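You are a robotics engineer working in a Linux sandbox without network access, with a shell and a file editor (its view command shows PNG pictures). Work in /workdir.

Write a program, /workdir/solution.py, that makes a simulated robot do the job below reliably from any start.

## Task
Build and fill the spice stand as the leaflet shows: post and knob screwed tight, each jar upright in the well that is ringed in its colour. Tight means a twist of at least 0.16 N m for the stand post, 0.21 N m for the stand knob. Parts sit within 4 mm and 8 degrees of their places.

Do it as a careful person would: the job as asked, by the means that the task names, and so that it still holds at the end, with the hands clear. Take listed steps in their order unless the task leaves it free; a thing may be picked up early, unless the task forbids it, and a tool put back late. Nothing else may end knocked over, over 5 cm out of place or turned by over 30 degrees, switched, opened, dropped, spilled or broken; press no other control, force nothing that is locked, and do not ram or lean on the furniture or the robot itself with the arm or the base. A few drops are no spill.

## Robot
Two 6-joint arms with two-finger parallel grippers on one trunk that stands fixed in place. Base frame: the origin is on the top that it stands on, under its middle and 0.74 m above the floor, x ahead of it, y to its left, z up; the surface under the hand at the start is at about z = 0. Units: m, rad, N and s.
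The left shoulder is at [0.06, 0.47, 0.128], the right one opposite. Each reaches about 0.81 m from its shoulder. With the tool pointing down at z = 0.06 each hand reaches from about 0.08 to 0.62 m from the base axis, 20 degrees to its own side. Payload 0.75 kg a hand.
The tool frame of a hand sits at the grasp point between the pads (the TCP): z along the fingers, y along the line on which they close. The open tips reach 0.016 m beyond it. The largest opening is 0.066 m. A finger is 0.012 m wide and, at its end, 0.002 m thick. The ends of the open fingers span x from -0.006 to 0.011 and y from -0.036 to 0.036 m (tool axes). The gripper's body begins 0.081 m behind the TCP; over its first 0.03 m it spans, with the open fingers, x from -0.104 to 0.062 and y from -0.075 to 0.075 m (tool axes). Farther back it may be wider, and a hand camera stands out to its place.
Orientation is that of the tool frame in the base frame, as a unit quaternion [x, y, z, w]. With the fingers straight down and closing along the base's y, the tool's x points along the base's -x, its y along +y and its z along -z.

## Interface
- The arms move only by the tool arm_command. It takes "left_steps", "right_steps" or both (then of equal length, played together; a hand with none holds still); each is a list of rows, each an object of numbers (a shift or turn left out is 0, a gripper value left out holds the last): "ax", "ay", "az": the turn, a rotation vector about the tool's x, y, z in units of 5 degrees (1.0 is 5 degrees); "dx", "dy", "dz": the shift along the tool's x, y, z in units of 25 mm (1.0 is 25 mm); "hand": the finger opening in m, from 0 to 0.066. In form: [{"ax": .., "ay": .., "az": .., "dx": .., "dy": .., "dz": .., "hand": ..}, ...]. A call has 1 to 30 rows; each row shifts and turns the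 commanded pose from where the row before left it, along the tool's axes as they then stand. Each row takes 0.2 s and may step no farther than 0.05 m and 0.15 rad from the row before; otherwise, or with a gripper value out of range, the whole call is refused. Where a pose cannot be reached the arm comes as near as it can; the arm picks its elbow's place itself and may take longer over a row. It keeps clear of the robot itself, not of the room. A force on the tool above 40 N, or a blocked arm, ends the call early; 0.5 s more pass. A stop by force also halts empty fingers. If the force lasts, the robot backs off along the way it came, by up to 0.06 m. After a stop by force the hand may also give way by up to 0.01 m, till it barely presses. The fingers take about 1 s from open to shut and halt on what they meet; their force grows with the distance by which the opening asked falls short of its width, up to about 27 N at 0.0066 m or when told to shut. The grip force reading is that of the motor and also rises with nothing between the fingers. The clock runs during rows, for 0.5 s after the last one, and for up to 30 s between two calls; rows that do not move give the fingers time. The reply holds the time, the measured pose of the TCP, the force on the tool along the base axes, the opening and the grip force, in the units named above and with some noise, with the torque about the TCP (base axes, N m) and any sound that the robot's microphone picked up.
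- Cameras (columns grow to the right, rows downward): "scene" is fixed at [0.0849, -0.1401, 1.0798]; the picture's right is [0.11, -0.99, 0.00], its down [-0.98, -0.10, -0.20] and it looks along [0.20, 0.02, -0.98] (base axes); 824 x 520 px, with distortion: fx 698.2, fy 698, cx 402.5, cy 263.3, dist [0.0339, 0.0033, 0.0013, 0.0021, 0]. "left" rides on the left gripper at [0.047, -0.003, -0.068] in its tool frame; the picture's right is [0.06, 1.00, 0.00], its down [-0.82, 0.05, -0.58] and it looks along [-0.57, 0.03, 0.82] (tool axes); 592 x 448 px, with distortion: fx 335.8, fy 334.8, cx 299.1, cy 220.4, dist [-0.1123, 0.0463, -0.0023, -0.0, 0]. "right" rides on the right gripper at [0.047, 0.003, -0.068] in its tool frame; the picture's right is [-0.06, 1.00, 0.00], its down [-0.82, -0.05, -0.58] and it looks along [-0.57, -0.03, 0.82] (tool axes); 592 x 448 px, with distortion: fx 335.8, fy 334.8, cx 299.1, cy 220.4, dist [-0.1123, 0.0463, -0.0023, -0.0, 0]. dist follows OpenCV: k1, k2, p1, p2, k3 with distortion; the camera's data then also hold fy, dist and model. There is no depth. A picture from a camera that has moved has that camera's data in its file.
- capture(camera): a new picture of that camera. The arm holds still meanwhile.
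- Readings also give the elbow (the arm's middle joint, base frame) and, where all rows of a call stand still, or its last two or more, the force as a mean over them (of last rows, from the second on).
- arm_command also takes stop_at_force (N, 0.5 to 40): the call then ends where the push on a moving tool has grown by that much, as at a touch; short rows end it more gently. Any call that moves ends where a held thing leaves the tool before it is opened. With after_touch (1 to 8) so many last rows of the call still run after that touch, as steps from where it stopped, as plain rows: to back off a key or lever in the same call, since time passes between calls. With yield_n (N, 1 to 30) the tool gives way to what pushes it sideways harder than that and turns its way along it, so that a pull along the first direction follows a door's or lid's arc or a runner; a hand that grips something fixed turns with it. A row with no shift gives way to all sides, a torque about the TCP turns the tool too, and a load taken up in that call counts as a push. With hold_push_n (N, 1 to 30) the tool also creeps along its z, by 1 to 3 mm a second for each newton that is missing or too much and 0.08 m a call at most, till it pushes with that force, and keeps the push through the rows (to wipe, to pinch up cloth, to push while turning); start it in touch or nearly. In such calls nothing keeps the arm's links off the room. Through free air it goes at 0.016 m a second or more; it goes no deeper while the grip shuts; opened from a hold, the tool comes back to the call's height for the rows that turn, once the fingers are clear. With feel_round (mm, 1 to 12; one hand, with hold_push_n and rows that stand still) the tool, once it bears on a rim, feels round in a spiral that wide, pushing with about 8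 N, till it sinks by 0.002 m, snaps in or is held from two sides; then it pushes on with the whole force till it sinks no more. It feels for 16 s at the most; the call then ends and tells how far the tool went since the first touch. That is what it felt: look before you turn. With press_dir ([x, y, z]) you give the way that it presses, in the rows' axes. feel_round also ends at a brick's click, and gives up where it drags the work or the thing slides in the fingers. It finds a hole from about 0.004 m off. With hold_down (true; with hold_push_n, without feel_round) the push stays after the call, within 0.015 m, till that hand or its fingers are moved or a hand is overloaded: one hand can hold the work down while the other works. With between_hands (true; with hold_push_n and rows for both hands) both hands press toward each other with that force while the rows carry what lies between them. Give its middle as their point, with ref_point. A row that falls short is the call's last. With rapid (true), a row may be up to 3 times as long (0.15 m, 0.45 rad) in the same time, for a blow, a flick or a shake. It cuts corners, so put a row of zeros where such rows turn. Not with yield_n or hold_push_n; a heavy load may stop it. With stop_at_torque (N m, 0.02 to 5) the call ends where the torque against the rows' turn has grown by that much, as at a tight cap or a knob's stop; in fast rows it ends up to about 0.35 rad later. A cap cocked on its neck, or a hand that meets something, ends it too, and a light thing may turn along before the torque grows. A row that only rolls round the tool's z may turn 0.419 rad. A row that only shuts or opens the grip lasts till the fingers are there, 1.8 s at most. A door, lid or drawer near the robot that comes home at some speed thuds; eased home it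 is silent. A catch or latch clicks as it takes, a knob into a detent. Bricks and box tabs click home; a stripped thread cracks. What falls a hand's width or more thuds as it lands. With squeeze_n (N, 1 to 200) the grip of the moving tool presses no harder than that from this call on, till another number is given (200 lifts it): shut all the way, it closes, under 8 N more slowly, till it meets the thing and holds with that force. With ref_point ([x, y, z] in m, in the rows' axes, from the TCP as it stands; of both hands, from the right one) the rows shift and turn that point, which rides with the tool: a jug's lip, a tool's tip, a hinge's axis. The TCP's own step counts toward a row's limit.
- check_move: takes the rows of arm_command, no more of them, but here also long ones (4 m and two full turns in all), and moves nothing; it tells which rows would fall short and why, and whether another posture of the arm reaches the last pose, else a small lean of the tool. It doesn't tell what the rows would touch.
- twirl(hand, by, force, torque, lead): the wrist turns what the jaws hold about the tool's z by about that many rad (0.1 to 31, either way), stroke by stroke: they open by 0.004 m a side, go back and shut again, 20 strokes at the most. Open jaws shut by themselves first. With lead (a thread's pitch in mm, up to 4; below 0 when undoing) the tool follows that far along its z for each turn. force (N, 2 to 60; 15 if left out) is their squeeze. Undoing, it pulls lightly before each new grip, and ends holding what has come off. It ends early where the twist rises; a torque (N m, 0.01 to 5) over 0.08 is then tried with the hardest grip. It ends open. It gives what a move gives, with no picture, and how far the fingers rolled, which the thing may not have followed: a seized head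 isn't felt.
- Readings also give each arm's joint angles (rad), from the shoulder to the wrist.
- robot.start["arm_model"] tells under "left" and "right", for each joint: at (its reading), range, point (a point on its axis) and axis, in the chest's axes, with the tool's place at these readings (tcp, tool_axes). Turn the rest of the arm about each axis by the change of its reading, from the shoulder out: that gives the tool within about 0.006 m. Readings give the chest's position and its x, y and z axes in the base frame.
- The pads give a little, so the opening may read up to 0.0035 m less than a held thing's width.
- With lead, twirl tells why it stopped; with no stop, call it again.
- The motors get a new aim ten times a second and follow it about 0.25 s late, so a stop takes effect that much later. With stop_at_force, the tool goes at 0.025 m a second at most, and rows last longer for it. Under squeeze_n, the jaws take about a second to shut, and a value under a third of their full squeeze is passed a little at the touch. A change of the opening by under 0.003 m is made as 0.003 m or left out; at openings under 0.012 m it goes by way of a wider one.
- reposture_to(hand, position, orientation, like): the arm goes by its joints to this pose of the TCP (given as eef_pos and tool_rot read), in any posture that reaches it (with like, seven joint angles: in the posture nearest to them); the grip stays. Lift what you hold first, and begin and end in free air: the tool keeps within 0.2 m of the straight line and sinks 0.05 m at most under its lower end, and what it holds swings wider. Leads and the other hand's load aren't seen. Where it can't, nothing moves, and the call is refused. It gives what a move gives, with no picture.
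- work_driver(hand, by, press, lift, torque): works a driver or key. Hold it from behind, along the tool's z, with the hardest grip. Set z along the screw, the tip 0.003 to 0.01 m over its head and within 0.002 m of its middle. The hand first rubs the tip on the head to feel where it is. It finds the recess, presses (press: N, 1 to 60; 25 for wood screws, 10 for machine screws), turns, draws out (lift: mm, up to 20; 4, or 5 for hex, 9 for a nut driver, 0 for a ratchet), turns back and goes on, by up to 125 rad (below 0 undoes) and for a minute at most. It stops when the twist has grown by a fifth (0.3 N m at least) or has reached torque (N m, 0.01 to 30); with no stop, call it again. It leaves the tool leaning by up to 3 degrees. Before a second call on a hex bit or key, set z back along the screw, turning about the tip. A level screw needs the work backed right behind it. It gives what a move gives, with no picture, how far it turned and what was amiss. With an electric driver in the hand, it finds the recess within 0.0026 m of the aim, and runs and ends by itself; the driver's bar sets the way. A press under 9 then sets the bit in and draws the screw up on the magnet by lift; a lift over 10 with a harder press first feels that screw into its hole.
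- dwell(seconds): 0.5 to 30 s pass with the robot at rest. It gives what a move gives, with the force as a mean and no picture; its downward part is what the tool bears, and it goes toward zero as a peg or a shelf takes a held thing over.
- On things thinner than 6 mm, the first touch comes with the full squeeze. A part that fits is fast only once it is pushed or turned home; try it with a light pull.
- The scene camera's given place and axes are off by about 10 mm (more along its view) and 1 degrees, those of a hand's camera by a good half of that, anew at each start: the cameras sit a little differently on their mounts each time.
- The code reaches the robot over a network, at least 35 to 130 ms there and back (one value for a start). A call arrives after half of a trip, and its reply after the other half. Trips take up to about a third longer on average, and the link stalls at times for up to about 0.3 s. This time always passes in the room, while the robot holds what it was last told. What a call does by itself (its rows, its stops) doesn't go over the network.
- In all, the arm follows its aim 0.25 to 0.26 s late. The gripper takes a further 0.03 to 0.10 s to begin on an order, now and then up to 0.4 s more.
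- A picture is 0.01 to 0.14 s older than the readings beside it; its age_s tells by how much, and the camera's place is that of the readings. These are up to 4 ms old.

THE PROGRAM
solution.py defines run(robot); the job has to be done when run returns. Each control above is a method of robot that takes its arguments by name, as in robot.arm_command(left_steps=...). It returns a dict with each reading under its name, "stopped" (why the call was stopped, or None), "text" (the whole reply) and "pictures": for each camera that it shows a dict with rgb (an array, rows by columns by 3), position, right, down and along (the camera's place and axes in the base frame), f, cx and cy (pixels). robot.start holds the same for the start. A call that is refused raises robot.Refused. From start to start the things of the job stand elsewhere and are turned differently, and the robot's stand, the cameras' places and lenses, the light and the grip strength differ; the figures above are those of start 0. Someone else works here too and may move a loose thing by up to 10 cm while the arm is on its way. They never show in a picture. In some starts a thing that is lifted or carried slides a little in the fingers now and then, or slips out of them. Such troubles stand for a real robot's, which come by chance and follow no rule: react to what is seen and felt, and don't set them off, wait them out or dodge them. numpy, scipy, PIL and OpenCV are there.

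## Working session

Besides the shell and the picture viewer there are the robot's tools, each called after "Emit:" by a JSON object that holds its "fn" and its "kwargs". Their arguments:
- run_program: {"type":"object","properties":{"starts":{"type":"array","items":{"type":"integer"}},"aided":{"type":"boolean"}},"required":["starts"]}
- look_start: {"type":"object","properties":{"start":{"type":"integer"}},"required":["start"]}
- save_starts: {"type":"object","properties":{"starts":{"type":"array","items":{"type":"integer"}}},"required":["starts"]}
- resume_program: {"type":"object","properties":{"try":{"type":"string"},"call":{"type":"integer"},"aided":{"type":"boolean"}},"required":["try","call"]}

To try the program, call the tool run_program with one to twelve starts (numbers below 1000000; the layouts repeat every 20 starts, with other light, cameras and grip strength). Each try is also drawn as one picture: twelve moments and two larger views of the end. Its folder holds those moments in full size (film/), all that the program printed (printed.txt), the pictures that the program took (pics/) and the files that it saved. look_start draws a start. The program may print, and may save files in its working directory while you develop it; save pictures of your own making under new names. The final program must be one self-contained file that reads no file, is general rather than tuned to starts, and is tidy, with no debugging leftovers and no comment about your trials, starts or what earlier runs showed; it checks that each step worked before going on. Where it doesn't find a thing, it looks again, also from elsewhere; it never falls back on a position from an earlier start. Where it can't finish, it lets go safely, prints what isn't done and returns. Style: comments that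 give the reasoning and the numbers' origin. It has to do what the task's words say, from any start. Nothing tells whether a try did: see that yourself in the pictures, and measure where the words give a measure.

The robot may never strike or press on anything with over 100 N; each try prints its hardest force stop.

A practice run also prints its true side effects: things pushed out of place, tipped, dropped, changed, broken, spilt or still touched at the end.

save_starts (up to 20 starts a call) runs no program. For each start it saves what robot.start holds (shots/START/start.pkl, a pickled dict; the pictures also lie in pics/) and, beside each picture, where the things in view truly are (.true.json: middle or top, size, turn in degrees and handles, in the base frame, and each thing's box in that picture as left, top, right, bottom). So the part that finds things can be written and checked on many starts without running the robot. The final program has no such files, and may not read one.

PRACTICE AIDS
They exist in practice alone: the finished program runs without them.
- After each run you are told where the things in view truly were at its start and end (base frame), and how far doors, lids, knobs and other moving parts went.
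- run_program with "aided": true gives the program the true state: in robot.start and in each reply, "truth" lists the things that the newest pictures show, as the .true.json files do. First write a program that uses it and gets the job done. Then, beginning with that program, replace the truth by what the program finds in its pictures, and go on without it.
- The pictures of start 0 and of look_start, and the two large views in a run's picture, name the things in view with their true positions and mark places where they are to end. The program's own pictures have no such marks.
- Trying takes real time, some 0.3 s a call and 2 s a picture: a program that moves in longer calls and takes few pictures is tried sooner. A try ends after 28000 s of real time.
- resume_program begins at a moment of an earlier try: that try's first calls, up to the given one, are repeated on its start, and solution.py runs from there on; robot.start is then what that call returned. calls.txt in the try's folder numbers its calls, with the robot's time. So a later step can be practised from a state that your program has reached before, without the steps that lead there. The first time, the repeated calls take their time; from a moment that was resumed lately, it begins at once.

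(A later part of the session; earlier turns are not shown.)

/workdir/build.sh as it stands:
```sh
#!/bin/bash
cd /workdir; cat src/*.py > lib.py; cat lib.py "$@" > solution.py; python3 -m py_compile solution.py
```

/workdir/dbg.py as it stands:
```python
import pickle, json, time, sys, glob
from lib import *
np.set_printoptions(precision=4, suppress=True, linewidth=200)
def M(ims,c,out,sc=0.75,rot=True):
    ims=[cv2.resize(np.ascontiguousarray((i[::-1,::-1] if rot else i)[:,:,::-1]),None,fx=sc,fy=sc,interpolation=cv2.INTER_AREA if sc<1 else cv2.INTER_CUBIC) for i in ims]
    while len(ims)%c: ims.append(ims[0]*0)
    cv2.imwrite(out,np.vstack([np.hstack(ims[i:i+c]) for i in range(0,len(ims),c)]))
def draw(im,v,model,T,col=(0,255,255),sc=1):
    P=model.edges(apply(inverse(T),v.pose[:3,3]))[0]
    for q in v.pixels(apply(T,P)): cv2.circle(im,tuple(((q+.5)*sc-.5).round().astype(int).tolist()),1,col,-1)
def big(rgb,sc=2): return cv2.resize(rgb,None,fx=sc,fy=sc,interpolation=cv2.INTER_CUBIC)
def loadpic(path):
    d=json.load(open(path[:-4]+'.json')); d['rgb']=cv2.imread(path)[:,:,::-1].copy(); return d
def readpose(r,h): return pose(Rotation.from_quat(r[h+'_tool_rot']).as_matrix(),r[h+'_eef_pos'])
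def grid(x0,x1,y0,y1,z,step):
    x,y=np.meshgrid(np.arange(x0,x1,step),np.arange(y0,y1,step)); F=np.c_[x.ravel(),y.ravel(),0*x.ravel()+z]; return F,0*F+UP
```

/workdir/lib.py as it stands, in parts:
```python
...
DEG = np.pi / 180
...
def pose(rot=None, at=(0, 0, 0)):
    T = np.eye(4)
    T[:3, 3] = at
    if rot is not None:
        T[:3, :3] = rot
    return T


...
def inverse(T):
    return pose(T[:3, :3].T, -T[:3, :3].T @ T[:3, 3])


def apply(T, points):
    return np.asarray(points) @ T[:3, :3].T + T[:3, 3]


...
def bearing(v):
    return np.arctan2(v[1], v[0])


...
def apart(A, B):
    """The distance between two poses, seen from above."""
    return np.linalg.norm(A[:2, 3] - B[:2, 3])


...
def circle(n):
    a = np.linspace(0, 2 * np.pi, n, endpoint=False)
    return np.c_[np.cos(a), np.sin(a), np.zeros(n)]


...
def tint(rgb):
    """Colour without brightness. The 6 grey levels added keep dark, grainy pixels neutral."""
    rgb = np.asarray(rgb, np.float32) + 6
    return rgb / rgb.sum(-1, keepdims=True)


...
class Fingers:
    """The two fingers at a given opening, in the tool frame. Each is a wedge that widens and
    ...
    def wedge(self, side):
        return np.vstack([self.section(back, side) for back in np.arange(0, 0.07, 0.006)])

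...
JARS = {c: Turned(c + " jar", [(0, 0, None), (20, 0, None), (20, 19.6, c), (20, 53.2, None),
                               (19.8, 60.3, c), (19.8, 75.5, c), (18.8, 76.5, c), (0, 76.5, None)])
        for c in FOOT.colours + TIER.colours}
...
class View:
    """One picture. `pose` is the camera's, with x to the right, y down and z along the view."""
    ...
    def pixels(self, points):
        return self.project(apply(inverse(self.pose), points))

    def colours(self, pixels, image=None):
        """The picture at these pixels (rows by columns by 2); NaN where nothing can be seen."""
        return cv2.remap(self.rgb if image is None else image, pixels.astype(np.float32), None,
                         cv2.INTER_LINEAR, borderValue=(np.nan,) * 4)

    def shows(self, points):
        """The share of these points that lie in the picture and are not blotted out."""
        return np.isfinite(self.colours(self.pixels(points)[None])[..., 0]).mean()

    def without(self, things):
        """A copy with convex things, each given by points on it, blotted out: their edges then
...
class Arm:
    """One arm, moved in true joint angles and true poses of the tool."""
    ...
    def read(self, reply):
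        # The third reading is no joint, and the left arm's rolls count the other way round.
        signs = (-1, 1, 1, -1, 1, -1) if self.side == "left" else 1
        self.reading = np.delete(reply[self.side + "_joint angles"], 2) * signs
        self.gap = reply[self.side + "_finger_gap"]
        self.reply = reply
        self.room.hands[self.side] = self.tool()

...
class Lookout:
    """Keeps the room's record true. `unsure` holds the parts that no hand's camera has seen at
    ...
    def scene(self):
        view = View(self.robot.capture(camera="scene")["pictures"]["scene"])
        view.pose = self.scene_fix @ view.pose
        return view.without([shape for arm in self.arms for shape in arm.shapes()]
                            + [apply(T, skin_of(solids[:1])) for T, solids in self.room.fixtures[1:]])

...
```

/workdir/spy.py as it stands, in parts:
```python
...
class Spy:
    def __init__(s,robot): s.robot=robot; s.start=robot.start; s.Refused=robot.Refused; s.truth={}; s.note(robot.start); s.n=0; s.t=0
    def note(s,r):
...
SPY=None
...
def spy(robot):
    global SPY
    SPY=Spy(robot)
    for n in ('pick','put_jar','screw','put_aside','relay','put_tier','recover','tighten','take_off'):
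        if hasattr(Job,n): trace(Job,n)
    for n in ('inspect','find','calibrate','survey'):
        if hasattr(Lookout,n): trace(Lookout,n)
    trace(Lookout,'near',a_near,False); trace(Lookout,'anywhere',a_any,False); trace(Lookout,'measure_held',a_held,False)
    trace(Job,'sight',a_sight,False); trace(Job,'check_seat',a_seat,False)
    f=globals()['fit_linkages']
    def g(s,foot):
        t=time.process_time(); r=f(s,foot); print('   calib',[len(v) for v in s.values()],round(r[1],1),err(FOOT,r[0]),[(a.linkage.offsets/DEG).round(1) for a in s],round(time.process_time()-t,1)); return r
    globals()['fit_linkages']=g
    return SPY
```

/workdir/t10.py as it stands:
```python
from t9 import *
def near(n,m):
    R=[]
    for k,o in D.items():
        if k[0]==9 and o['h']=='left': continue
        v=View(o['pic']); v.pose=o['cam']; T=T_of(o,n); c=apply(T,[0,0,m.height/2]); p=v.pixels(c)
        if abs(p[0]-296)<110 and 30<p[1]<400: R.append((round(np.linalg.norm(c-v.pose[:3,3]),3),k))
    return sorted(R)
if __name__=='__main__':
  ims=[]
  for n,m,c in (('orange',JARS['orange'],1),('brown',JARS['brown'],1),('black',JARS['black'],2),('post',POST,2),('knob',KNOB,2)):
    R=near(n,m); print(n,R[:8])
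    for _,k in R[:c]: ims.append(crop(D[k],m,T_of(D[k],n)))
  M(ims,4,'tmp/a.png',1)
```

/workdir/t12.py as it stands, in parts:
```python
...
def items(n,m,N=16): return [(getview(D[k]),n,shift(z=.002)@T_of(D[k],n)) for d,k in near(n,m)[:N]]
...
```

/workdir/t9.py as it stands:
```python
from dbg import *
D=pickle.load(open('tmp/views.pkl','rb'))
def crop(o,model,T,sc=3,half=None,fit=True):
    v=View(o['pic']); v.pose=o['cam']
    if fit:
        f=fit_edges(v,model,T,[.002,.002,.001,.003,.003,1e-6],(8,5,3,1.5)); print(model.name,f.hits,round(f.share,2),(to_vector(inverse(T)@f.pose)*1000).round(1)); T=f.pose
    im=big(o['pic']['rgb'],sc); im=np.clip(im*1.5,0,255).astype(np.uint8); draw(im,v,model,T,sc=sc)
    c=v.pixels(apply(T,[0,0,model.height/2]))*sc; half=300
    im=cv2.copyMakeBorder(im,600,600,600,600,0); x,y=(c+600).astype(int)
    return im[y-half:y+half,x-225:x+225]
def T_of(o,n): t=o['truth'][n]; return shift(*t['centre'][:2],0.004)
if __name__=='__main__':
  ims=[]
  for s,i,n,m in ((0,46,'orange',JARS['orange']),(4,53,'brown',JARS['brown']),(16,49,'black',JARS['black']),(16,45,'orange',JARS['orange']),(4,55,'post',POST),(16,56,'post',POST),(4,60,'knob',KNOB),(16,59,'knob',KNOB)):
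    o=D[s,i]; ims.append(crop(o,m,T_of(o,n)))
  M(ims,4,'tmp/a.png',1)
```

Emit:
{"fn": "run_program", "kwargs": {"starts": [0,4,16], "aided": true}}

```text
start 0: the program ran to its end; ended at 116 s after 56 calls; force stops 0; side effects: none; picture: runs/011_start0/film.png
truly, at the start (base frame, m): spice stand foot middle [0.332, -0.112, 0.022], turned -86.0 degrees; spice tier middle [0.34, -0.457, 0.014], turned -69.0 degrees; green oregano jar middle [0.322, 0.128, 0.042], turned -6.0 degrees; white sea salt jar middle [0.247, 0.2, 0.042], turned 1.0 degrees; red paprika jar middle [0.397, 0.056, 0.042], turned 8.0 degrees; blue thyme jar middle [0.322, 0.272, 0.042], turned 15.0 degrees; yellow mustard jar middle [0.397, 0.2, 0.042], turned -6.0 degrees; brown cumin jar middle [0.247, 0.056, 0.042], turned 1.0 degrees; orange cayenne jar middle [0.247, 0.272, 0.042], turned 8.0 degrees; purple sage jar middle [0.322, 0.056, 0.042], turned 15.0 degrees; black allspice jar middle [0.247, 0.128, 0.042], turned -6.0 degrees; teal parsley jar middle [0.397, 0.272, 0.042], turned 1.0 degrees; pink ginger jar middle [0.322, 0.2, 0.042], turned 8.0 degrees; stand post middle [0.404, -0.321, 0.074], turned -94.0 degrees; stand knob middle [0.294, -0.314, 0.023], turned -94.0 degrees; pale blue jar tray middle [0.322, 0.164, 0.006], turned -90.0 degrees
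truly, at the end (base frame, m): spice stand foot middle [0.332, -0.112, 0.022], turned -86.0 degrees; spice tier middle [0.34, -0.457, 0.014], turned -69.0 degrees; green oregano jar middle [0.322, 0.128, 0.042], turned -6.0 degrees; white sea salt jar middle [0.247, 0.2, 0.042], turned 1.0 degrees; blue thyme jar middle [0.322, 0.272, 0.042], turned 15.0 degrees; yellow mustard jar middle [0.397, 0.2, 0.042], turned -6.0 degrees; brown cumin jar middle [0.247, 0.056, 0.042], turned 1.0 degrees; orange cayenne jar middle [0.247, 0.272, 0.042], turned 8.0 degrees; purple sage jar middle [0.322, 0.056, 0.042], turned 15.0 degrees; black allspice jar middle [0.247, 0.128, 0.042], turned -6.0 degrees; teal parsley jar middle [0.397, 0.272, 0.042], turned 1.0 degrees; pink ginger jar middle [0.322, 0.2, 0.042], turned 8.0 degrees; stand post middle [0.404, -0.321, 0.074], turned -94.0 degrees; stand knob middle [0.294, -0.314, 0.023], turned -94.0 degrees; pale blue jar tray middle [0.322, 0.164, 0.006], turned -90.0 degrees; spice leaflet middle [0.604, -0.095, 0.133], turned -86.0 degrees
 46 near red jar shown 0.92 98 0.79 p0.54 err [ 0 -2  1] tilt 0.3/0
      46 near yellow jar shown 0.43 32 0.64 p0.32 err [ 4 -3 -1] tilt 0.5/0
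      46 near brown jar shown 0.88 97 0.86 p0.80 err [0 1 1] tilt 0.0/0
      46 near black jar shown 1.00 108 0.88 p0.90 err [1 0 1] tilt 0.2/0
      46 near white jar shown 1.00 77 0.60 p0.85 err [1 1 0] tilt 5.9/0
      46 near green jar shown 1.00 115 0.87 p0.67 err [ 1 -1  1] tilt 0.2/0
      46 near orange jar shown 0.41 35 0.66 p0.77 err [5 0 0] tilt 2.4/0
[46 t93 cpu10] inspect knob
      49 near knob shown 1.00 64 0.90 p0.71 err [-4 -2 -3] tilt 0.1/0
      49 near post shown 1.00 145 0.86 p0.80 err [-5 -4 -1] tilt 0.5/0
      49 near tier shown 0.83 206 1.00 p0.00 err [-6 -3  0] tilt 0.2/0 yaw -69.5/-69.0
[49 t100 cpu11] inspect teal jar
      52 near blue jar shown 1.00 85 0.66 p0.55 err [ 3 -2  1] tilt 0.5/0
      52 near pink jar shown 0.76 73 0.76 p0.62 err [ 2 -2  2] tilt 0.7/0
      52 near teal jar shown 1.00 111 0.84 p0.74 err [ 2 -4  1] tilt 0.2/0
      52 near yellow jar shown 1.00 85 0.64 p0.66 err [ 2 -3  1] tilt 0.6/0
      52 near black jar shown 0.63 76 0.96 p0.77 err [1 0 2] tilt 0.2/0
      52 near white jar shown 0.98 81 0.63 p0.77 err [2 0 1] tilt 0.9/0
      52 near green jar shown 0.44 50 0.88 p0.44 err [ 0 -1  1] tilt 0.4/0
      52 near orange jar shown 0.40 NONE
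[52 t105 cpu11] pick right green jar tilt30
      56 near purple jar shown 0.00 NONE
      56 near pink jar shown 0.76 84 0.92 p0.74 err [ 4 -4  2] tilt 0.4/0
      56 near red jar shown 0.00 NONE
      56 near yellow jar shown 0.74 75 0.77 p0.52 err [ 3 -5  1] tilt 0.3/0
      56 near brown jar shown 0.00 NONE
      56 near black jar shown 0.48 51 0.86 p0.79 err [ 3 -2  1] tilt 0.3/0
      56 near white jar shown 0.74 NONE
      56 near green jar shown 0.61 50 0.74 p0.64 err [ 3 -2  0] tilt 1.4/0
Traceback (most recent call last):
  File "solution.py", line 1578, in run
    job.fill(FOOT)
    ~~~~~~~~^^^^^^
  File "solution.py", line 1504, in fill
    self.pick(move[1], jar, move[2])
    ~~~~~~~~~^^^^^^^^^^^^^^^^^^^^^^^
  File "solution.py", line 1546, in g
    r=f(self,*a,**k)
  File "solution.py", line 1330, in pick
    self.see(arm, part, self.lookout.loose_parts(self.places[part], 0.12))
    ~~~~~~~~^^^^^^^^^^^^^^^^^^^^^^^^^^^^^^^^^^^^^^^^^^^^^^^^^^^^^^^^^^^^^^
  File "solution.py", line 1321, in see
    raise Trouble("not where expected: " + names(self.lookout.unsure))
<run_path>.Trouble: not where expected: white jar

start 4: the program ran to its end; ended at 114 s after 62 calls; force stops 0; side effects: none; picture: runs/011_start4/film.png
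truly, at the start (base frame, m): spice stand foot middle [0.332, -0.062, 0.022], turned -86.0 degrees; spice tier middle [0.33, -0.396, 0.014], turned -63.0 degrees; green oregano jar middle [0.34, 0.226, 0.042], turned -4.0 degrees; white sea salt jar middle [0.262, 0.295, 0.042], turned 3.0 degrees; red paprika jar middle [0.418, 0.158, 0.042], turned 10.0 degrees; blue thyme jar middle [0.334, 0.37, 0.042], turned 17.0 degrees; yellow mustard jar middle [0.412, 0.302, 0.042], turned -4.0 degrees; brown cumin jar middle [0.268, 0.151, 0.042], turned 3.0 degrees; orange cayenne jar middle [0.259, 0.367, 0.042], turned 10.0 degrees; purple sage jar middle [0.343, 0.155, 0.042], turned 17.0 degrees; black allspice jar middle [0.265, 0.223, 0.042], turned -4.0 degrees; teal parsley jar middle [0.408, 0.374, 0.042], turned 3.0 degrees; pink ginger jar middle [0.337, 0.298, 0.042], turned 10.0 degrees; stand post middle [0.38, -0.254, 0.074], turned -88.0 degrees; stand knob middle [0.27, -0.258, 0.023], turned -88.0 degrees; cream parts tray middle [0.329, -0.356, 0.01], turned -88.0 degrees
truly, at the end (base frame, m): spice stand foot middle [0.332, -0.062, 0.022], turned -86.0 degrees; spice tier middle [0.33, -0.396, 0.014], turned -63.0 degrees; green oregano jar middle [0.34, 0.226, 0.042], turned -4.0 degrees; white sea salt jar middle [0.262, 0.295, 0.042], turned 3.0 degrees; red paprika jar middle [0.418, 0.158, 0.042], turned 10.0 degrees; blue thyme jar middle [0.334, 0.37, 0.042], turned 17.0 degrees; brown cumin jar middle [0.268, 0.151, 0.042], turned 3.0 degrees; orange cayenne jar middle [0.259, 0.367, 0.042], turned 10.0 degrees; purple sage jar middle [0.343, 0.155, 0.042], turned 17.0 degrees; black allspice jar middle [0.265, 0.223, 0.042], turned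 -4.0 degrees; teal parsley jar middle [0.408, 0.374, 0.042], turned 3.0 degrees; pink ginger jar middle [0.337, 0.298, 0.042], turned 10.0 degrees; stand post middle [0.38, -0.254, 0.074], turned -88.0 degrees; stand knob middle [0.27, -0.258, 0.023], turned -88.0 degrees; pale blue jar tray middle [0.338, 0.262, 0.006], turned -88.0 degrees; cream parts tray middle [0.329, -0.356, 0.01], turned -88.0 degrees
 92 0.72 p0.57 err [ 8 -2  0] tilt 0.3/0
      47 near pink jar shown 0.88 89 0.79 p0.74 err [ 7 -2  1] tilt 0.7/0
      47 near red jar shown 1.00 95 0.72 p0.68 err [ 7 -3  1] tilt 0.1/0
      47 near yellow jar shown 0.14 NONE
      47 near brown jar shown 1.00 100 0.76 p0.63 err [ 7 -2  0] tilt 0.1/0
      47 near black jar shown 1.00 111 0.87 p0.87 err [ 7 -2  0] tilt 0.2/0
      47 near white jar shown 1.00 80 0.67 p0.95 err [11 -3 -3] tilt 3.7/0
      47 near green jar shown 1.00 111 0.87 p0.67 err [ 7 -2  1] tilt 0.2/0
      47 near orange jar shown 0.66 44 0.52 p0.64 err [ 9 -1  0] tilt 3.8/0
[47 t90 cpu11] inspect knob
      50 near knob shown 1.00 62 0.87 p0.83 err [ 5  0 -1] tilt 0.0/0
      50 near post shown 1.00 163 0.96 p0.87 err [ 5 -2  0] tilt 0.4/0
      50 near tier shown 0.84 196 0.99 p0.00 err [ 4 -1  1] tilt 0.2/0 yaw -63.4/-63.0
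[50 t97 cpu11] inspect teal jar
      53 near blue jar shown 1.00 79 0.62 p0.58 err [ 8 -3  0] tilt 0.6/0
      53 near pink jar shown 1.00 101 0.79 p0.69 err [ 7 -2  3] tilt 0.4/0
      53 near yellow jar shown 1.00 71 0.59 p0.63 err [ 7 -4  2] tilt 0.8/0
      53 near teal jar shown 1.00 111 0.84 p0.72 err [ 8 -4  2] tilt 0.2/0
      53 near white jar shown 0.44 35 0.67 p0.71 err [ 8 -6 -3] tilt 1.8/0
      53 near green jar shown 0.91 105 0.88 p0.61 err [ 7 -1  2] tilt 0.3/0
      53 near orange jar shown 0.00 NONE
[53 t102 cpu12] pick left green jar tilt30
      56 near purple jar shown 0.81 58 0.57 p0.50 err [ 7 -1  1] tilt 0.2/0
      56 near pink jar shown 0.00 NONE
      56 near red jar shown 0.96 65 0.53 p0.49 err [ 7 -1  1] tilt 0.2/0
      56 near yellow jar shown 0.00 NONE
      56 near brown jar shown 0.84 65 0.60 p0.35 err [8 0 0] tilt 0.3/0
      56 near black jar shown 0.90 107 0.94 p0.60 err [ 8 -1  1] tilt 0.2/0
      56 near white jar shown 0.00 NONE
      56 near green jar shown 0.65 51 0.73 p0.31 err [ 8 -1  1] tilt 0.2/0
      62 near green jar shown 0.88 NONE
Traceback (most recent call last):
  File "solution.py", line 1578, in run
    job.fill(FOOT)
    ~~~~~~~~^^^^^^
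  File "solution.py", line 1504, in fill
    self.pick(move[1], jar, move[2])
    ~~~~~~~~~^^^^^^^^^^^^^^^^^^^^^^^
  File "solution.py", line 1546, in g
    r=f(self,*a,**k)
  File "solution.py", line 1337, in pick
    self.see(arm, part)
    ~~~~~~~~^^^^^^^^^^^
  File "solution.py", line 1321, in see
    raise Trouble("not where expected: " + names(self.lookout.unsure))
<run_path>.Trouble: not where expected: green jar

start 16: the program ran to its end; ended at 165 s after 82 calls; force stops 0; side effects: none; picture: runs/011_start16/film.png
truly, at the start (base frame, m): spice stand foot middle [0.332, -0.012, 0.022], turned -86.0 degrees; spice tier middle [0.354, -0.366, 0.014], turned -64.0 degrees; green oregano jar middle [0.337, 0.267, 0.042], turned -6.0 degrees; white sea salt jar middle [0.262, 0.339, 0.042], turned 1.0 degrees; red paprika jar middle [0.412, 0.196, 0.042], turned 8.0 degrees; blue thyme jar middle [0.336, 0.411, 0.042], turned 15.0 degrees; yellow mustard jar middle [0.412, 0.34, 0.042], turned -6.0 degrees; brown cumin jar middle [0.262, 0.195, 0.042], turned 1.0 degrees; orange cayenne jar middle [0.261, 0.411, 0.042], turned 8.0 degrees; purple sage jar middle [0.337, 0.195, 0.042], turned 15.0 degrees; black allspice jar middle [0.262, 0.267, 0.042], turned -6.0 degrees; teal parsley jar middle [0.411, 0.412, 0.042], turned 1.0 degrees; pink ginger jar middle [0.337, 0.339, 0.042], turned 8.0 degrees; stand post middle [0.407, -0.225, 0.074], turned -89.0 degrees; stand knob middle [0.297, -0.227, 0.023], turned -89.0 degrees; pale blue jar tray middle [0.337, 0.303, 0.006], turned -90.0 degrees
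truly, at the end (base frame, m): spice stand foot middle [0.332, -0.012, 0.022], turned -86.0 degrees; spice tier middle [0.354, -0.366, 0.014], turned -64.0 degrees; green oregano jar middle [0.337, 0.267, 0.042], turned -6.0 degrees; white sea salt jar middle [0.262, 0.339, 0.042], turned 1.0 degrees; red paprika jar middle [0.412, 0.196, 0.042], turned 8.0 degrees; blue thyme jar middle [0.336, 0.411, 0.042], turned 15.0 degrees; yellow mustard jar middle [0.412, 0.34, 0.042], turned -6.0 degrees; brown cumin jar middle [0.262, 0.195, 0.042], turned 1.0 degrees; orange cayenne jar middle [0.261, 0.411, 0.042], turned 8.0 degrees; purple sage jar middle [0.337, 0.195, 0.042], turned 15.0 degrees; black allspice jar middle [0.262, 0.267, 0.042], turned -6.0 degrees; teal parsley jar middle [0.411, 0.412, 0.042], turned 1.0 degrees; pink ginger jar middle [0.337, 0.339, 0.042], turned 8.0 degrees; stand post middle [0.407, -0.225, 0.074], turned -89.0 degrees; stand knob middle [0.297, -0.227, 0.023], turned -89.0 degrees; pale blue jar tray middle [0.337, 0.303, 0.006], turned -90.0 degrees
lt 0.5/0
      68 near yellow jar shown 0.73 51 0.54 p0.64 err [-3  4  1] tilt 0.8/0
      68 near teal jar shown 1.00 116 0.88 p0.73 err [-3  3  1] tilt 0.4/0
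      68 near white jar shown 0.20 25 0.89 p0.73 err [-1  1 -1] tilt 0.9/0
      68 near green jar shown 1.00 80 0.61 p0.63 err [ 2  0 -1] tilt 6.3/0
      68 near orange jar shown 0.00 NONE
[68 t142 cpu18] inspect blue jar
      70 near blue jar shown 1.00 56 0.45 p0.64 err [ 6 -1  2] tilt 7.7/0
      70 near pink jar shown 0.77 57 0.58 p0.67 err [-3  3  0] tilt 1.7/0
      70 near yellow jar shown 1.00 82 0.62 p0.57 err [-3  3  1] tilt 0.3/0
      70 near teal jar shown 0.95 107 0.87 p0.68 err [-3  3  1] tilt 0.4/0
      70 near black jar shown 1.00 125 0.97 p0.81 err [-1  3  2] tilt 0.2/0
      70 near white jar shown 1.00 71 0.55 p0.70 err [-2  4 -5] tilt 1.1/0
      70 near green jar shown 0.00 NONE
      70 near orange jar shown 1.00 92 0.92 p0.84 err [ 1  1 -3] tilt 4.8/0
[70 t144 cpu18] find tier
      72 anywhere tier NONE
      74 anywhere tier NONE
      75 anywhere tier 101 0.42 err [2 3 4] tilt 1.9/0 yaw -63.8/-64.0
[75 t150 cpu19] inspect tier
      78 near knob shown 0.58 41 0.87 p0.66 err [ 5  4 -3] tilt 0.3/0
      78 near post shown 0.50 73 0.85 p0.92 err [ 8  6 -2] tilt 4.1/0
      78 near tier shown 0.95 220 0.96 p0.00 err [6 2 0] tilt 0.1/0 yaw -63.3/-64.0
[78 t156 cpu19] pick left green jar tilt20
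      82 near purple jar shown 0.84 NONE
      82 near pink jar shown 0.00 NONE
      82 near red jar shown 1.00 86 0.67 p0.52 err [0 4 1] tilt 0.2/0
      82 near yellow jar shown 0.00 NONE
      82 near brown jar shown 1.00 90 0.68 p0.36 err [1 2 0] tilt 0.3/0
      82 near black jar shown 0.75 89 0.94 p0.56 err [0 2 1] tilt 0.2/0
      82 near white jar shown 0.23 33 0.87 p0.75 err [-5  1 -4] tilt 0.3/0
      82 near green jar shown 0.88 NONE
Traceback (most recent call last):
  File "solution.py", line 1578, in run
    job.fill(FOOT)
    ~~~~~~~~^^^^^^
  File "solution.py", line 1504, in fill
    self.pick(move[1], jar, move[2])
    ~~~~~~~~~^^^^^^^^^^^^^^^^^^^^^^^
  File "solution.py", line 1546, in g
    r=f(self,*a,**k)
  File "solution.py", line 1330, in pick
    self.see(arm, part, self.lookout.loose_parts(self.places[part], 0.12))
    ~~~~~~~~^^^^^^^^^^^^^^^^^^^^^^^^^^^^^^^^^^^^^^^^^^^^^^^^^^^^^^^^^^^^^^
  File "solution.py", line 1321, in see
    raise Trouble("not where expected: " + names(self.lookout.unsure))
<run_path>.Trouble: not where expected: green jar, purple jar
```

```bash
cd /workdir && ls runs/011_start0/pics | tail -8; ls runs/011_start4/pics | tail -6; ls runs/011_start16/pics | tail -6; grep -h -E "calib " runs/011*/printed.txt; grep -h anywhere runs/011_start16/printed.txt; python3 -c "
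from dbg import *
L=lambda s,n: cv2.imread(sorted(glob.glob(f'runs/011_start{s}/pics/*t.png'))[n])[:,:,::-1]
M([L(0,-1),L(4,-2),L(4,-1),L(16,-1)],2,'tmp/a.png',1,False)"
```

```text
059_left.json
059_left.png
063_right.json
063_right.png
066_left.json
066_left.png
072_right.json
072_right.png
066_left.json
066_left.png
070_left.json
070_left.png
077_left.json
077_left.png
093_scene.json
093_scene.png
096_right.json
096_right.png
101_left.json
101_left.png
   calib [9, 9] 1.2 err [-1 -3  0] tilt 0.0/0 yaw -87.3/-86.0 [array([-0.8, -0.1,  0.1, -0.1, -1.7, -1. ]), array([-1.6,  0.3,  0. ,  2.1,  2.2, -1.5])] 0.8
   calib [9, 9] 1.2 err [2 2 0] tilt 0.0/0 yaw -85.8/-86.0 [array([ 0.5,  0.3,  0.1, -0. ,  0.6,  1.7]), array([ 0.7,  0.1,  0. , -0.5, -1.9,  0.2])] 0.7
   calib [9, 9] 1.3 err [ 6 -2  0] tilt 0.0/0 yaw -86.7/-86.0 [array([ 0.4,  0.1, -0.1, -2.3, -2.1,  1.8]), array([-0.1,  0.1,  0.1, -0.6, -1.2,  0.3])] 0.6
      6 anywhere foot 159 0.55 err [-27  -2   0] tilt 1.0/0 yaw -86.3/-86.0
      47 anywhere foot 161 0.56 err [-27  -2   0] tilt 0.9/0 yaw -86.3/-86.0
      47 anywhere tier NONE
      47 anywhere green jar 98 0.74 err [-1  1 -1] tilt 0.3/0
      47 anywhere white jar 109 0.83 err [-5 -2 -1] tilt 0.5/0
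      47 anywhere red jar 88 0.67 err [-2  1 -1] tilt 0.1/0
      47 anywhere blue jar 72 0.55 err [-2  0 -1] tilt 0.2/0
      47 anywhere yellow jar 103 0.78 err [-1 -1 -1] tilt 0.5/0
      47 anywhere brown jar 107 0.81 err [ 2  1 -1] tilt 0.7/0
      47 anywhere pink jar 92 0.75 err [-3 -1 -1] tilt 0.3/0
      47 anywhere orange jar 92 0.74 err [ 1  0 -1] tilt 0.4/0
      47 anywhere purple jar 41 0.73 err [ 51   4 -18] tilt 86.0/0
      47 anywhere black jar 118 0.96 err [ 0  0 -1] tilt 0.4/0
      47 anywhere teal jar 89 0.67 err [-2 -1 -1] tilt 0.4/0
      47 anywhere post 150 0.96 err [ 3  3 -2] tilt 0.7/0
      47 anywhere knob 72 0.91 err [ 3  1 -2] tilt 0.6/0
      59 anywhere purple jar 44 0.73 err [ 49  -2 -17] tilt 85.1/0
      64 anywhere purple jar 73 0.62 err [ 3  1 -1] tilt 0.3/0
      72 anywhere tier NONE
      74 anywhere tier NONE
      75 anywhere tier 101 0.42 err [2 3 4] tilt 1.9/0 yaw -63.8/-64.0
```

View /workdir/tmp/a.png

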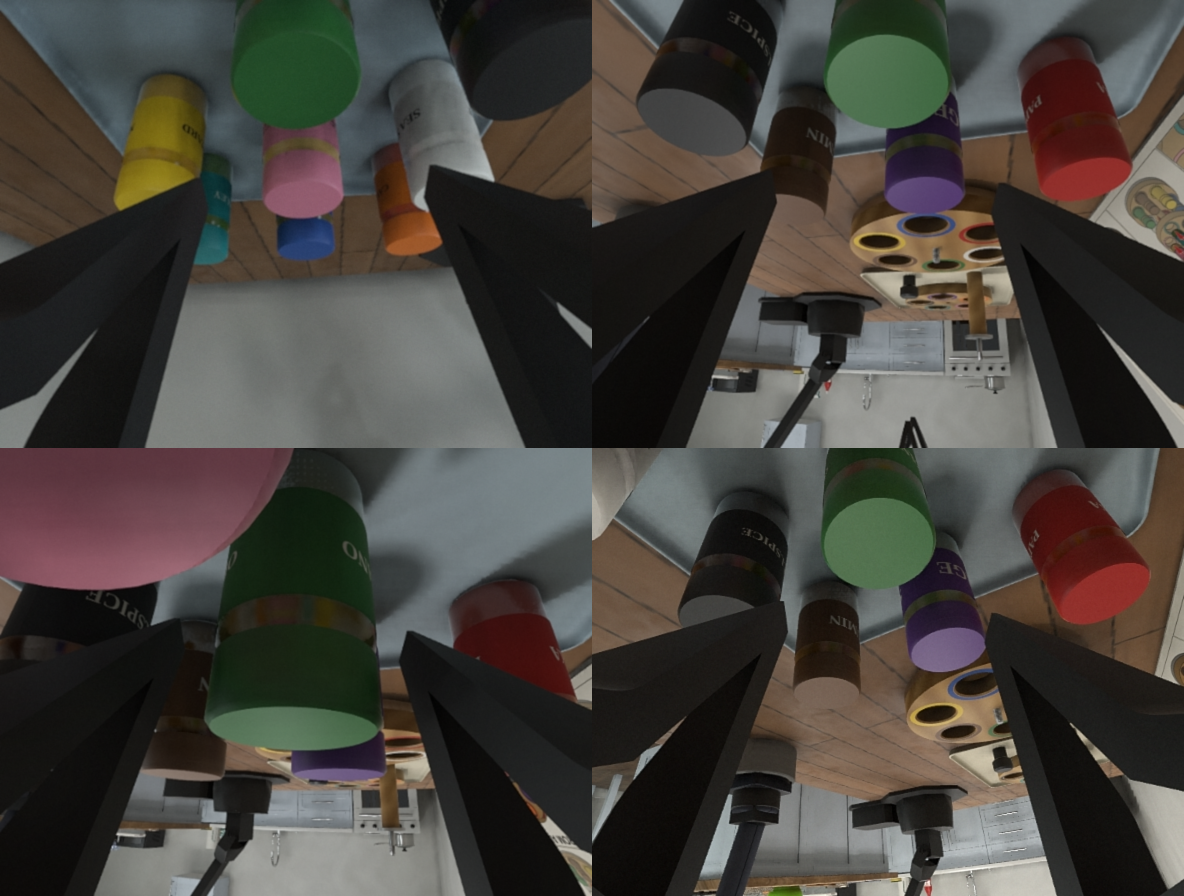

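```bash
cd /workdir && df -h . | tail -1; cat t11.py | head -40; python3 -c "
import pickle
v=pickle.load(open('tmp/views.pkl','rb')); print(type(v),len(v)); x=v[0] if isinstance(v,list) else list(v.items())[0]; print(str(x)[:1200])"
```

```text
/dev/vda        252G  2.3G   79G   3% /
from t10 import *
def getview(o):
    v=View(o['pic']); v.pose=o['cam']; F=Fingers(o['gap'])
    for side in (1,-1): v.blank(apply(o['tool'],np.vstack([F.section(b,side) for b in np.arange(0,0.066,0.005)])))
    return v
def refine(make,p0,items,steps=(1,0.5,0.25,0.12),free=None,spread=[.003,.003,.002,.004,.004,1e-6]):
    # items: (view, colour, T)
    p=np.array(p0,float); Ts=[T for _,_,T in items]
    def score(p,reach,upd=False):
        tot=0
        for i,(v,c,T) in enumerate(items):
            m=make(p,c); f=fit_edges(v,m,Ts[i],spread,reach)
            P,A,I,C=m.edges(apply(inverse(f.pose),v.pose[:3,3])); TT=inverse(v.pose)@f.pose
            at,n=edge_pixels(v,lambda q:apply(TT,q),P,A,I); off,mer,ins=nearest_edges(v,at,n,3,C,None)
            tot+=(mer*np.exp(-0.5*(off/0.8)**2)).sum()/max(ins.sum(),20)
            if upd: Ts[i]=f.pose; print('  ',c,f.hits,round(f.share,2),(to_vector(inverse(T)@f.pose)*1000).round(1))
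        return tot/len(items)
    for st in steps:
        best=score(p,(10,6,3,1.5),True); best=score(p,(3,1.5))
        for it in range(2):
          for j in (free or range(len(p))):
            for d in (st,-st):
                while True:
                    q=p.copy(); q[j]+=d; sc=score(q,(3,1.5))
                    if sc>best: p,best=q,sc
                    else: break
        print(st,p,best,flush=True)
    return p,Ts
def jar(p,c): return Turned(c,[(0,0,None),(20,0,None),(20,p[0],c),(20,p[1],None),(p[3],p[2],c),(p[3],76.5-p[4],c),(p[3]-p[4],76.5,c),(0,76.5,None)])
if __name__=='__main__':
    items=[]
    for n in ('orange','brown','black'):
        for _,k in near(n,JARS[n])[:8]:
            if k[0]!=4: items.append((getview(D[k]),n,T_of(D[k],n)))
    p,Ts=refine(jar,[22,55,61,20,1.0],items)
<class 'dict'> 244
((0, 5), {'h': 'right', 'tag': 'finger', 'pic': {'position': array([ 0.253 , -0.3549,  0.3083]), 'right': array([0.0514, 0.9975, 0.0468]), 'down': array([ 0.3441, -0.0617,  0.9369]), 'along': array([ 0.9376, -0.032 , -0.3465]), 'f': 335.8, 'cx': 299.1, 'cy': 220.4, 'fy': 334.8, 'dist': array([-0.1123,  0.0463, -0.0023, -0.    ,  0.    ]), 'model': 'radial', 'age_s': 0.022, 'rgb': array([[[118,  91,  65],
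        [119,  93,  67],
        [120,  93,  68],
        ...,
        [ 94,  73,  53],
        [ 95,  74,  54],
        [ 95,  74,  54]],

       [[120,  93,  68],
        [119,  93,  67],
        [120,  93,  68],
        ...,
        [ 96,  75,  54],
        [ 96,  76,  55],
        [ 96,  74,  54]],

       [[119,  92,  68],
        [119,  91,  67],
        [121,  93,  68],
        ...,
        [ 96,  74,  53],
        [ 95,  74,  54],
        [ 94,  73,  53]],

       ...,

       [[202, 210, 209],
        [201, 209, 207],
        [202, 209, 207],
        ...,
        [ 21,  21,  21],
        [ 20,  22,  21],
        [ 20,  21,  20]],

       [[203, 211, 210],
        [201, 209, 208],
        [200, 207, 206],
        ...,
        [ 20,  21,  21],
        [ 20,  22,  21],
      
```

```bash
cd /workdir && sed -n 1,25p t10.py; python3 - <<'EOF'
s=open('/workdir/spy.py').read()
s=s.replace('''    SPY=Spy(robot)
''','''    SPY=Spy(robot)
    import sys; sys.stdout=open('log.txt','w',buffering=1)
    look=Arm.look; scene=Lookout.scene; DUMP=open('views.pkl','wb')
    def dump(v,room,arm=None):
        pickle.dump(dict(n=SPY.n,shot=SPY.shots,lens=v.lens,pose=v.pose,tool=getattr(v,'tool',None),side=arm and arm.side,gap=arm and arm.gap,held=arm and arm.held and arm.held.name,in_hand=arm and arm.in_hand,
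            places={p.name:T for p,T in room.places.items()},stand=[p.name for p in room.stand],truth=dict(SPY.truth),mask=np.packbits(np.isnan(v.rgb[...,0]))),DUMP); DUMP.flush(); return v
    Arm.look=lambda self: dump(look(self),self.room,self)
    Lookout.scene=lambda self: dump(scene(self),self.room)
''').replace("s.n=0; s.t=0","s.n=0; s.t=0; s.shots=0").replace("s.n+=1;","s.n+=1; s.shots+=n=='capture';")
open('/workdir/spy.py','w').write(s)
EOF
```

```text
from t9 import *
def near(n,m):
    R=[]
    for k,o in D.items():
        if k[0]==9 and o['h']=='left': continue
        v=View(o['pic']); v.pose=o['cam']; T=T_of(o,n); c=apply(T,[0,0,m.height/2]); p=v.pixels(c)
        if abs(p[0]-296)<110 and 30<p[1]<400: R.append((round(np.linalg.norm(c-v.pose[:3,3]),3),k))
    return sorted(R)
if __name__=='__main__':
  ims=[]
  for n,m,c in (('orange',JARS['orange'],1),('brown',JARS['brown'],1),('black',JARS['black'],2),('post',POST,2),('knob',KNOB,2)):
    R=near(n,m); print(n,R[:8])
    for _,k in R[:c]: ims.append(crop(D[k],m,T_of(D[k],n)))
  M(ims,4,'tmp/a.png',1)
```

```bash
cd /workdir && ./build.sh && cat > t15.py <<'EOF'
from t10 import *
# sample colours of frontal patches
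S={}
for k,o in D.items():
    if k[0]==9 and o['h']=='left': continue
    v=View(o['pic']); v.pose=o['cam']; v=v.without([apply(o['tool'],Fingers(o['gap']).wedge(s)) for s in (1,-1)])
    Ts={}
    for n in JARS:
        try: Ts[n]=T_of(o,n)
        except Exception: pass
    for n,T in Ts.items():
        if np.linalg.norm(T[:3,3]-v.pose[:3,3])>0.35: continue
        if v.shows(apply(T,JARS[n].skin))<0.3: continue
        w=v.without([apply(U,JARS[m].skin*(1.25,1.25,1.05)) for m,U in Ts.items() if apart(U,v.pose)<apart(T,v.pose)])
        e=apply(inverse(T),v.pose[:3,3]); b=bearing(e)
        P=[(0,0,0.0765),(0.008,0,0.0765),(-0.008,0,0.0765)]+[(0.02*np.cos(b+a),0.02*np.sin(b+a),z) for a in(-.5,0,.5) for z in (0.03,0.045,0.068)]
        c=w.colours(w.pixels(apply(T,P))[None])[0]
        if np.hypot(e[0],e[1])<0.06: c[3:]=np.nan
        S.setdefault(n,[]).append(c)
im=np.full((900,1500,3),255,np.uint8)
for n,c in S.items():
    c=np.array(c); top=c[:,:3].reshape(-1,3); side=c[:,3:].reshape(-1,3)
    for nm,x in (('top',top),('side',side)):
        x=x[np.isfinite(x[:,0])]; s=x.sum(1); t=tint(x)-1/3; sat=np.linalg.norm(t,axis=1)
        a,b=(t[:,0]-t[:,1])/2**.5,(t[:,0]+t[:,1]-2*t[:,2])/6**.5
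        print(n,nm,len(x),np.median(x,0).round(),'sum',np.percentile(s,[3,20,50,80,97]).round(),'sat',np.percentile(sat,[3,20,50,80,97]).round(2),'hue',np.percentile(np.arctan2(b,a)/DEG,[3,20,50,80,97]).round())
        for p,aa,bb,ss,st in zip(x,a,b,s,sat):
            cv2.circle(im,(int(380+aa*900),int(450-bb*900)),2,tuple(map(int,p[::-1])),-1); cv2.circle(im,(int(900+st*1200),int(880-ss*1.2)),2,tuple(map(int,p[::-1])),-1)
cv2.imwrite('tmp/a.png',im)
EOF
python3 t15.py
```

```text
brown top 50 [82. 59. 41.] sum [152. 167. 183. 210. 267.] sat [0.08 0.14 0.15 0.16 0.17] hue [52. 55. 55. 56. 57.]
brown side 193 [66. 46. 30.] sum [ 69. 108. 143. 167. 279.] sat [0.06 0.12 0.15 0.17 0.19] hue [53. 55. 56. 57. 61.]
red top 78 [140.  43.  39.] sum [196. 210. 224. 241. 287.] sat [0.25 0.29 0.34 0.35 0.37] hue [31. 32. 33. 33. 34.]
red side 143 [93. 23. 20.] sum [ 85. 105. 137. 158. 185.] sat [0.33 0.35 0.38 0.4  0.43] hue [31. 31. 32. 33. 33.]
purple top 70 [ 80.  53. 103.] sum [199. 223. 238. 256. 280.] sat [0.11 0.13 0.14 0.15 0.16] hue [-66. -60. -59. -56. -50.]
purple side 179 [52. 33. 69.] sum [ 84. 109. 155. 187. 216.] sat [0.07 0.14 0.15 0.17 0.18] hue [-68. -65. -62. -58. -47.]
green top 61 [50. 91. 51.] sum [156. 172. 192. 213. 262.] sat [0.09 0.13 0.17 0.18 0.18] hue [142. 148. 150. 151. 152.]
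green side 116 [27. 58. 29.] sum [ 67.  87. 115. 138. 161.] sat [0.15 0.17 0.19 0.2  0.21] hue [150. 152. 154. 155. 157.]
white top 40 [170. 166. 156.] sum [382. 420. 493. 520. 559.] sat [0.01 0.01 0.01 0.02 0.02] hue [71. 75. 78. 82. 85.]
white side 219 [129. 128. 122.] sum [203. 286. 381. 450. 520.] sat [0.01 0.01 0.01 0.02 0.06] hue [ 49.  73.  86. 103. 138.]
blue top 31 [ 38.  63. 112.] sum [155. 185. 214. 236. 324.] sat [0.12 0.2  0.23 0.23 0.24] hue [-111. -110. -110. -109. -106.]
blue side 60 [24. 41. 71.] sum [ 86. 104. 138. 171. 205.] sat [0.05 0.19 0.23 0.25 0.26] hue [-112. -111. -110. -109. -107.]
yellow top 57 [167. 140.  36.] sum [268. 320. 347. 366. 390.] sat [0.22 0.25 0.26 0.28 0.29] hue [76. 78. 78. 79. 79.]
yellow side 87 [109.  89.  18.] sum [107. 137. 216. 274. 328.] sat [0.26 0.27 0.29 0.3  0.31] hue [77. 78. 79. 81. 83.]
pink top 44 [167. 103. 117.] sum [314. 340. 387. 407. 461.] sat [0.1  0.11 0.12 0.13 0.13] hue [17. 18. 18. 20. 23.]
pink side 107 [101.  61.  69.] sum [132. 157. 230. 280. 344.] sat [0.1  0.11 0.12 0.12 0.13] hue [ 9. 14. 16. 18. 20.]
orange top 32 [147.  74.  26.] sum [174. 219. 247. 278. 304.] sat [0.3  0.31 0.32 0.33 0.34] hue [52. 53. 53. 53. 54.]
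orange side 98 [121.  62.  21.] sum [138. 175. 205. 250. 286.] sat [0.17 0.3  0.33 0.34 0.36] hue [43. 53. 54. 55. 55.]
black top 42 [36. 35. 34.] sum [ 80.  93. 106. 121. 138.] sat [0.   0.01 0.01 0.02 0.02] hue [ 36.  60.  69.  84. 104.]
black side 193 [26. 26. 25.] sum [ 49.  68.  79.  99. 207.] sat [0.   0.01 0.01 0.02 0.06] hue [-164. -130.   54.   99.  164.]
teal top 30 [ 37. 104. 103.] sum [211. 229. 243. 254. 297.] sat [0.11 0.17 0.2  0.22 0.22] hue [-155. -153. -152. -151. -150.]
teal side 24 [21. 75. 74.] sum [119. 133. 170. 196. 215.] sat [0.18 0.21 0.23 0.24 0.25] hue [-154. -152. -151. -150. -149.]
```

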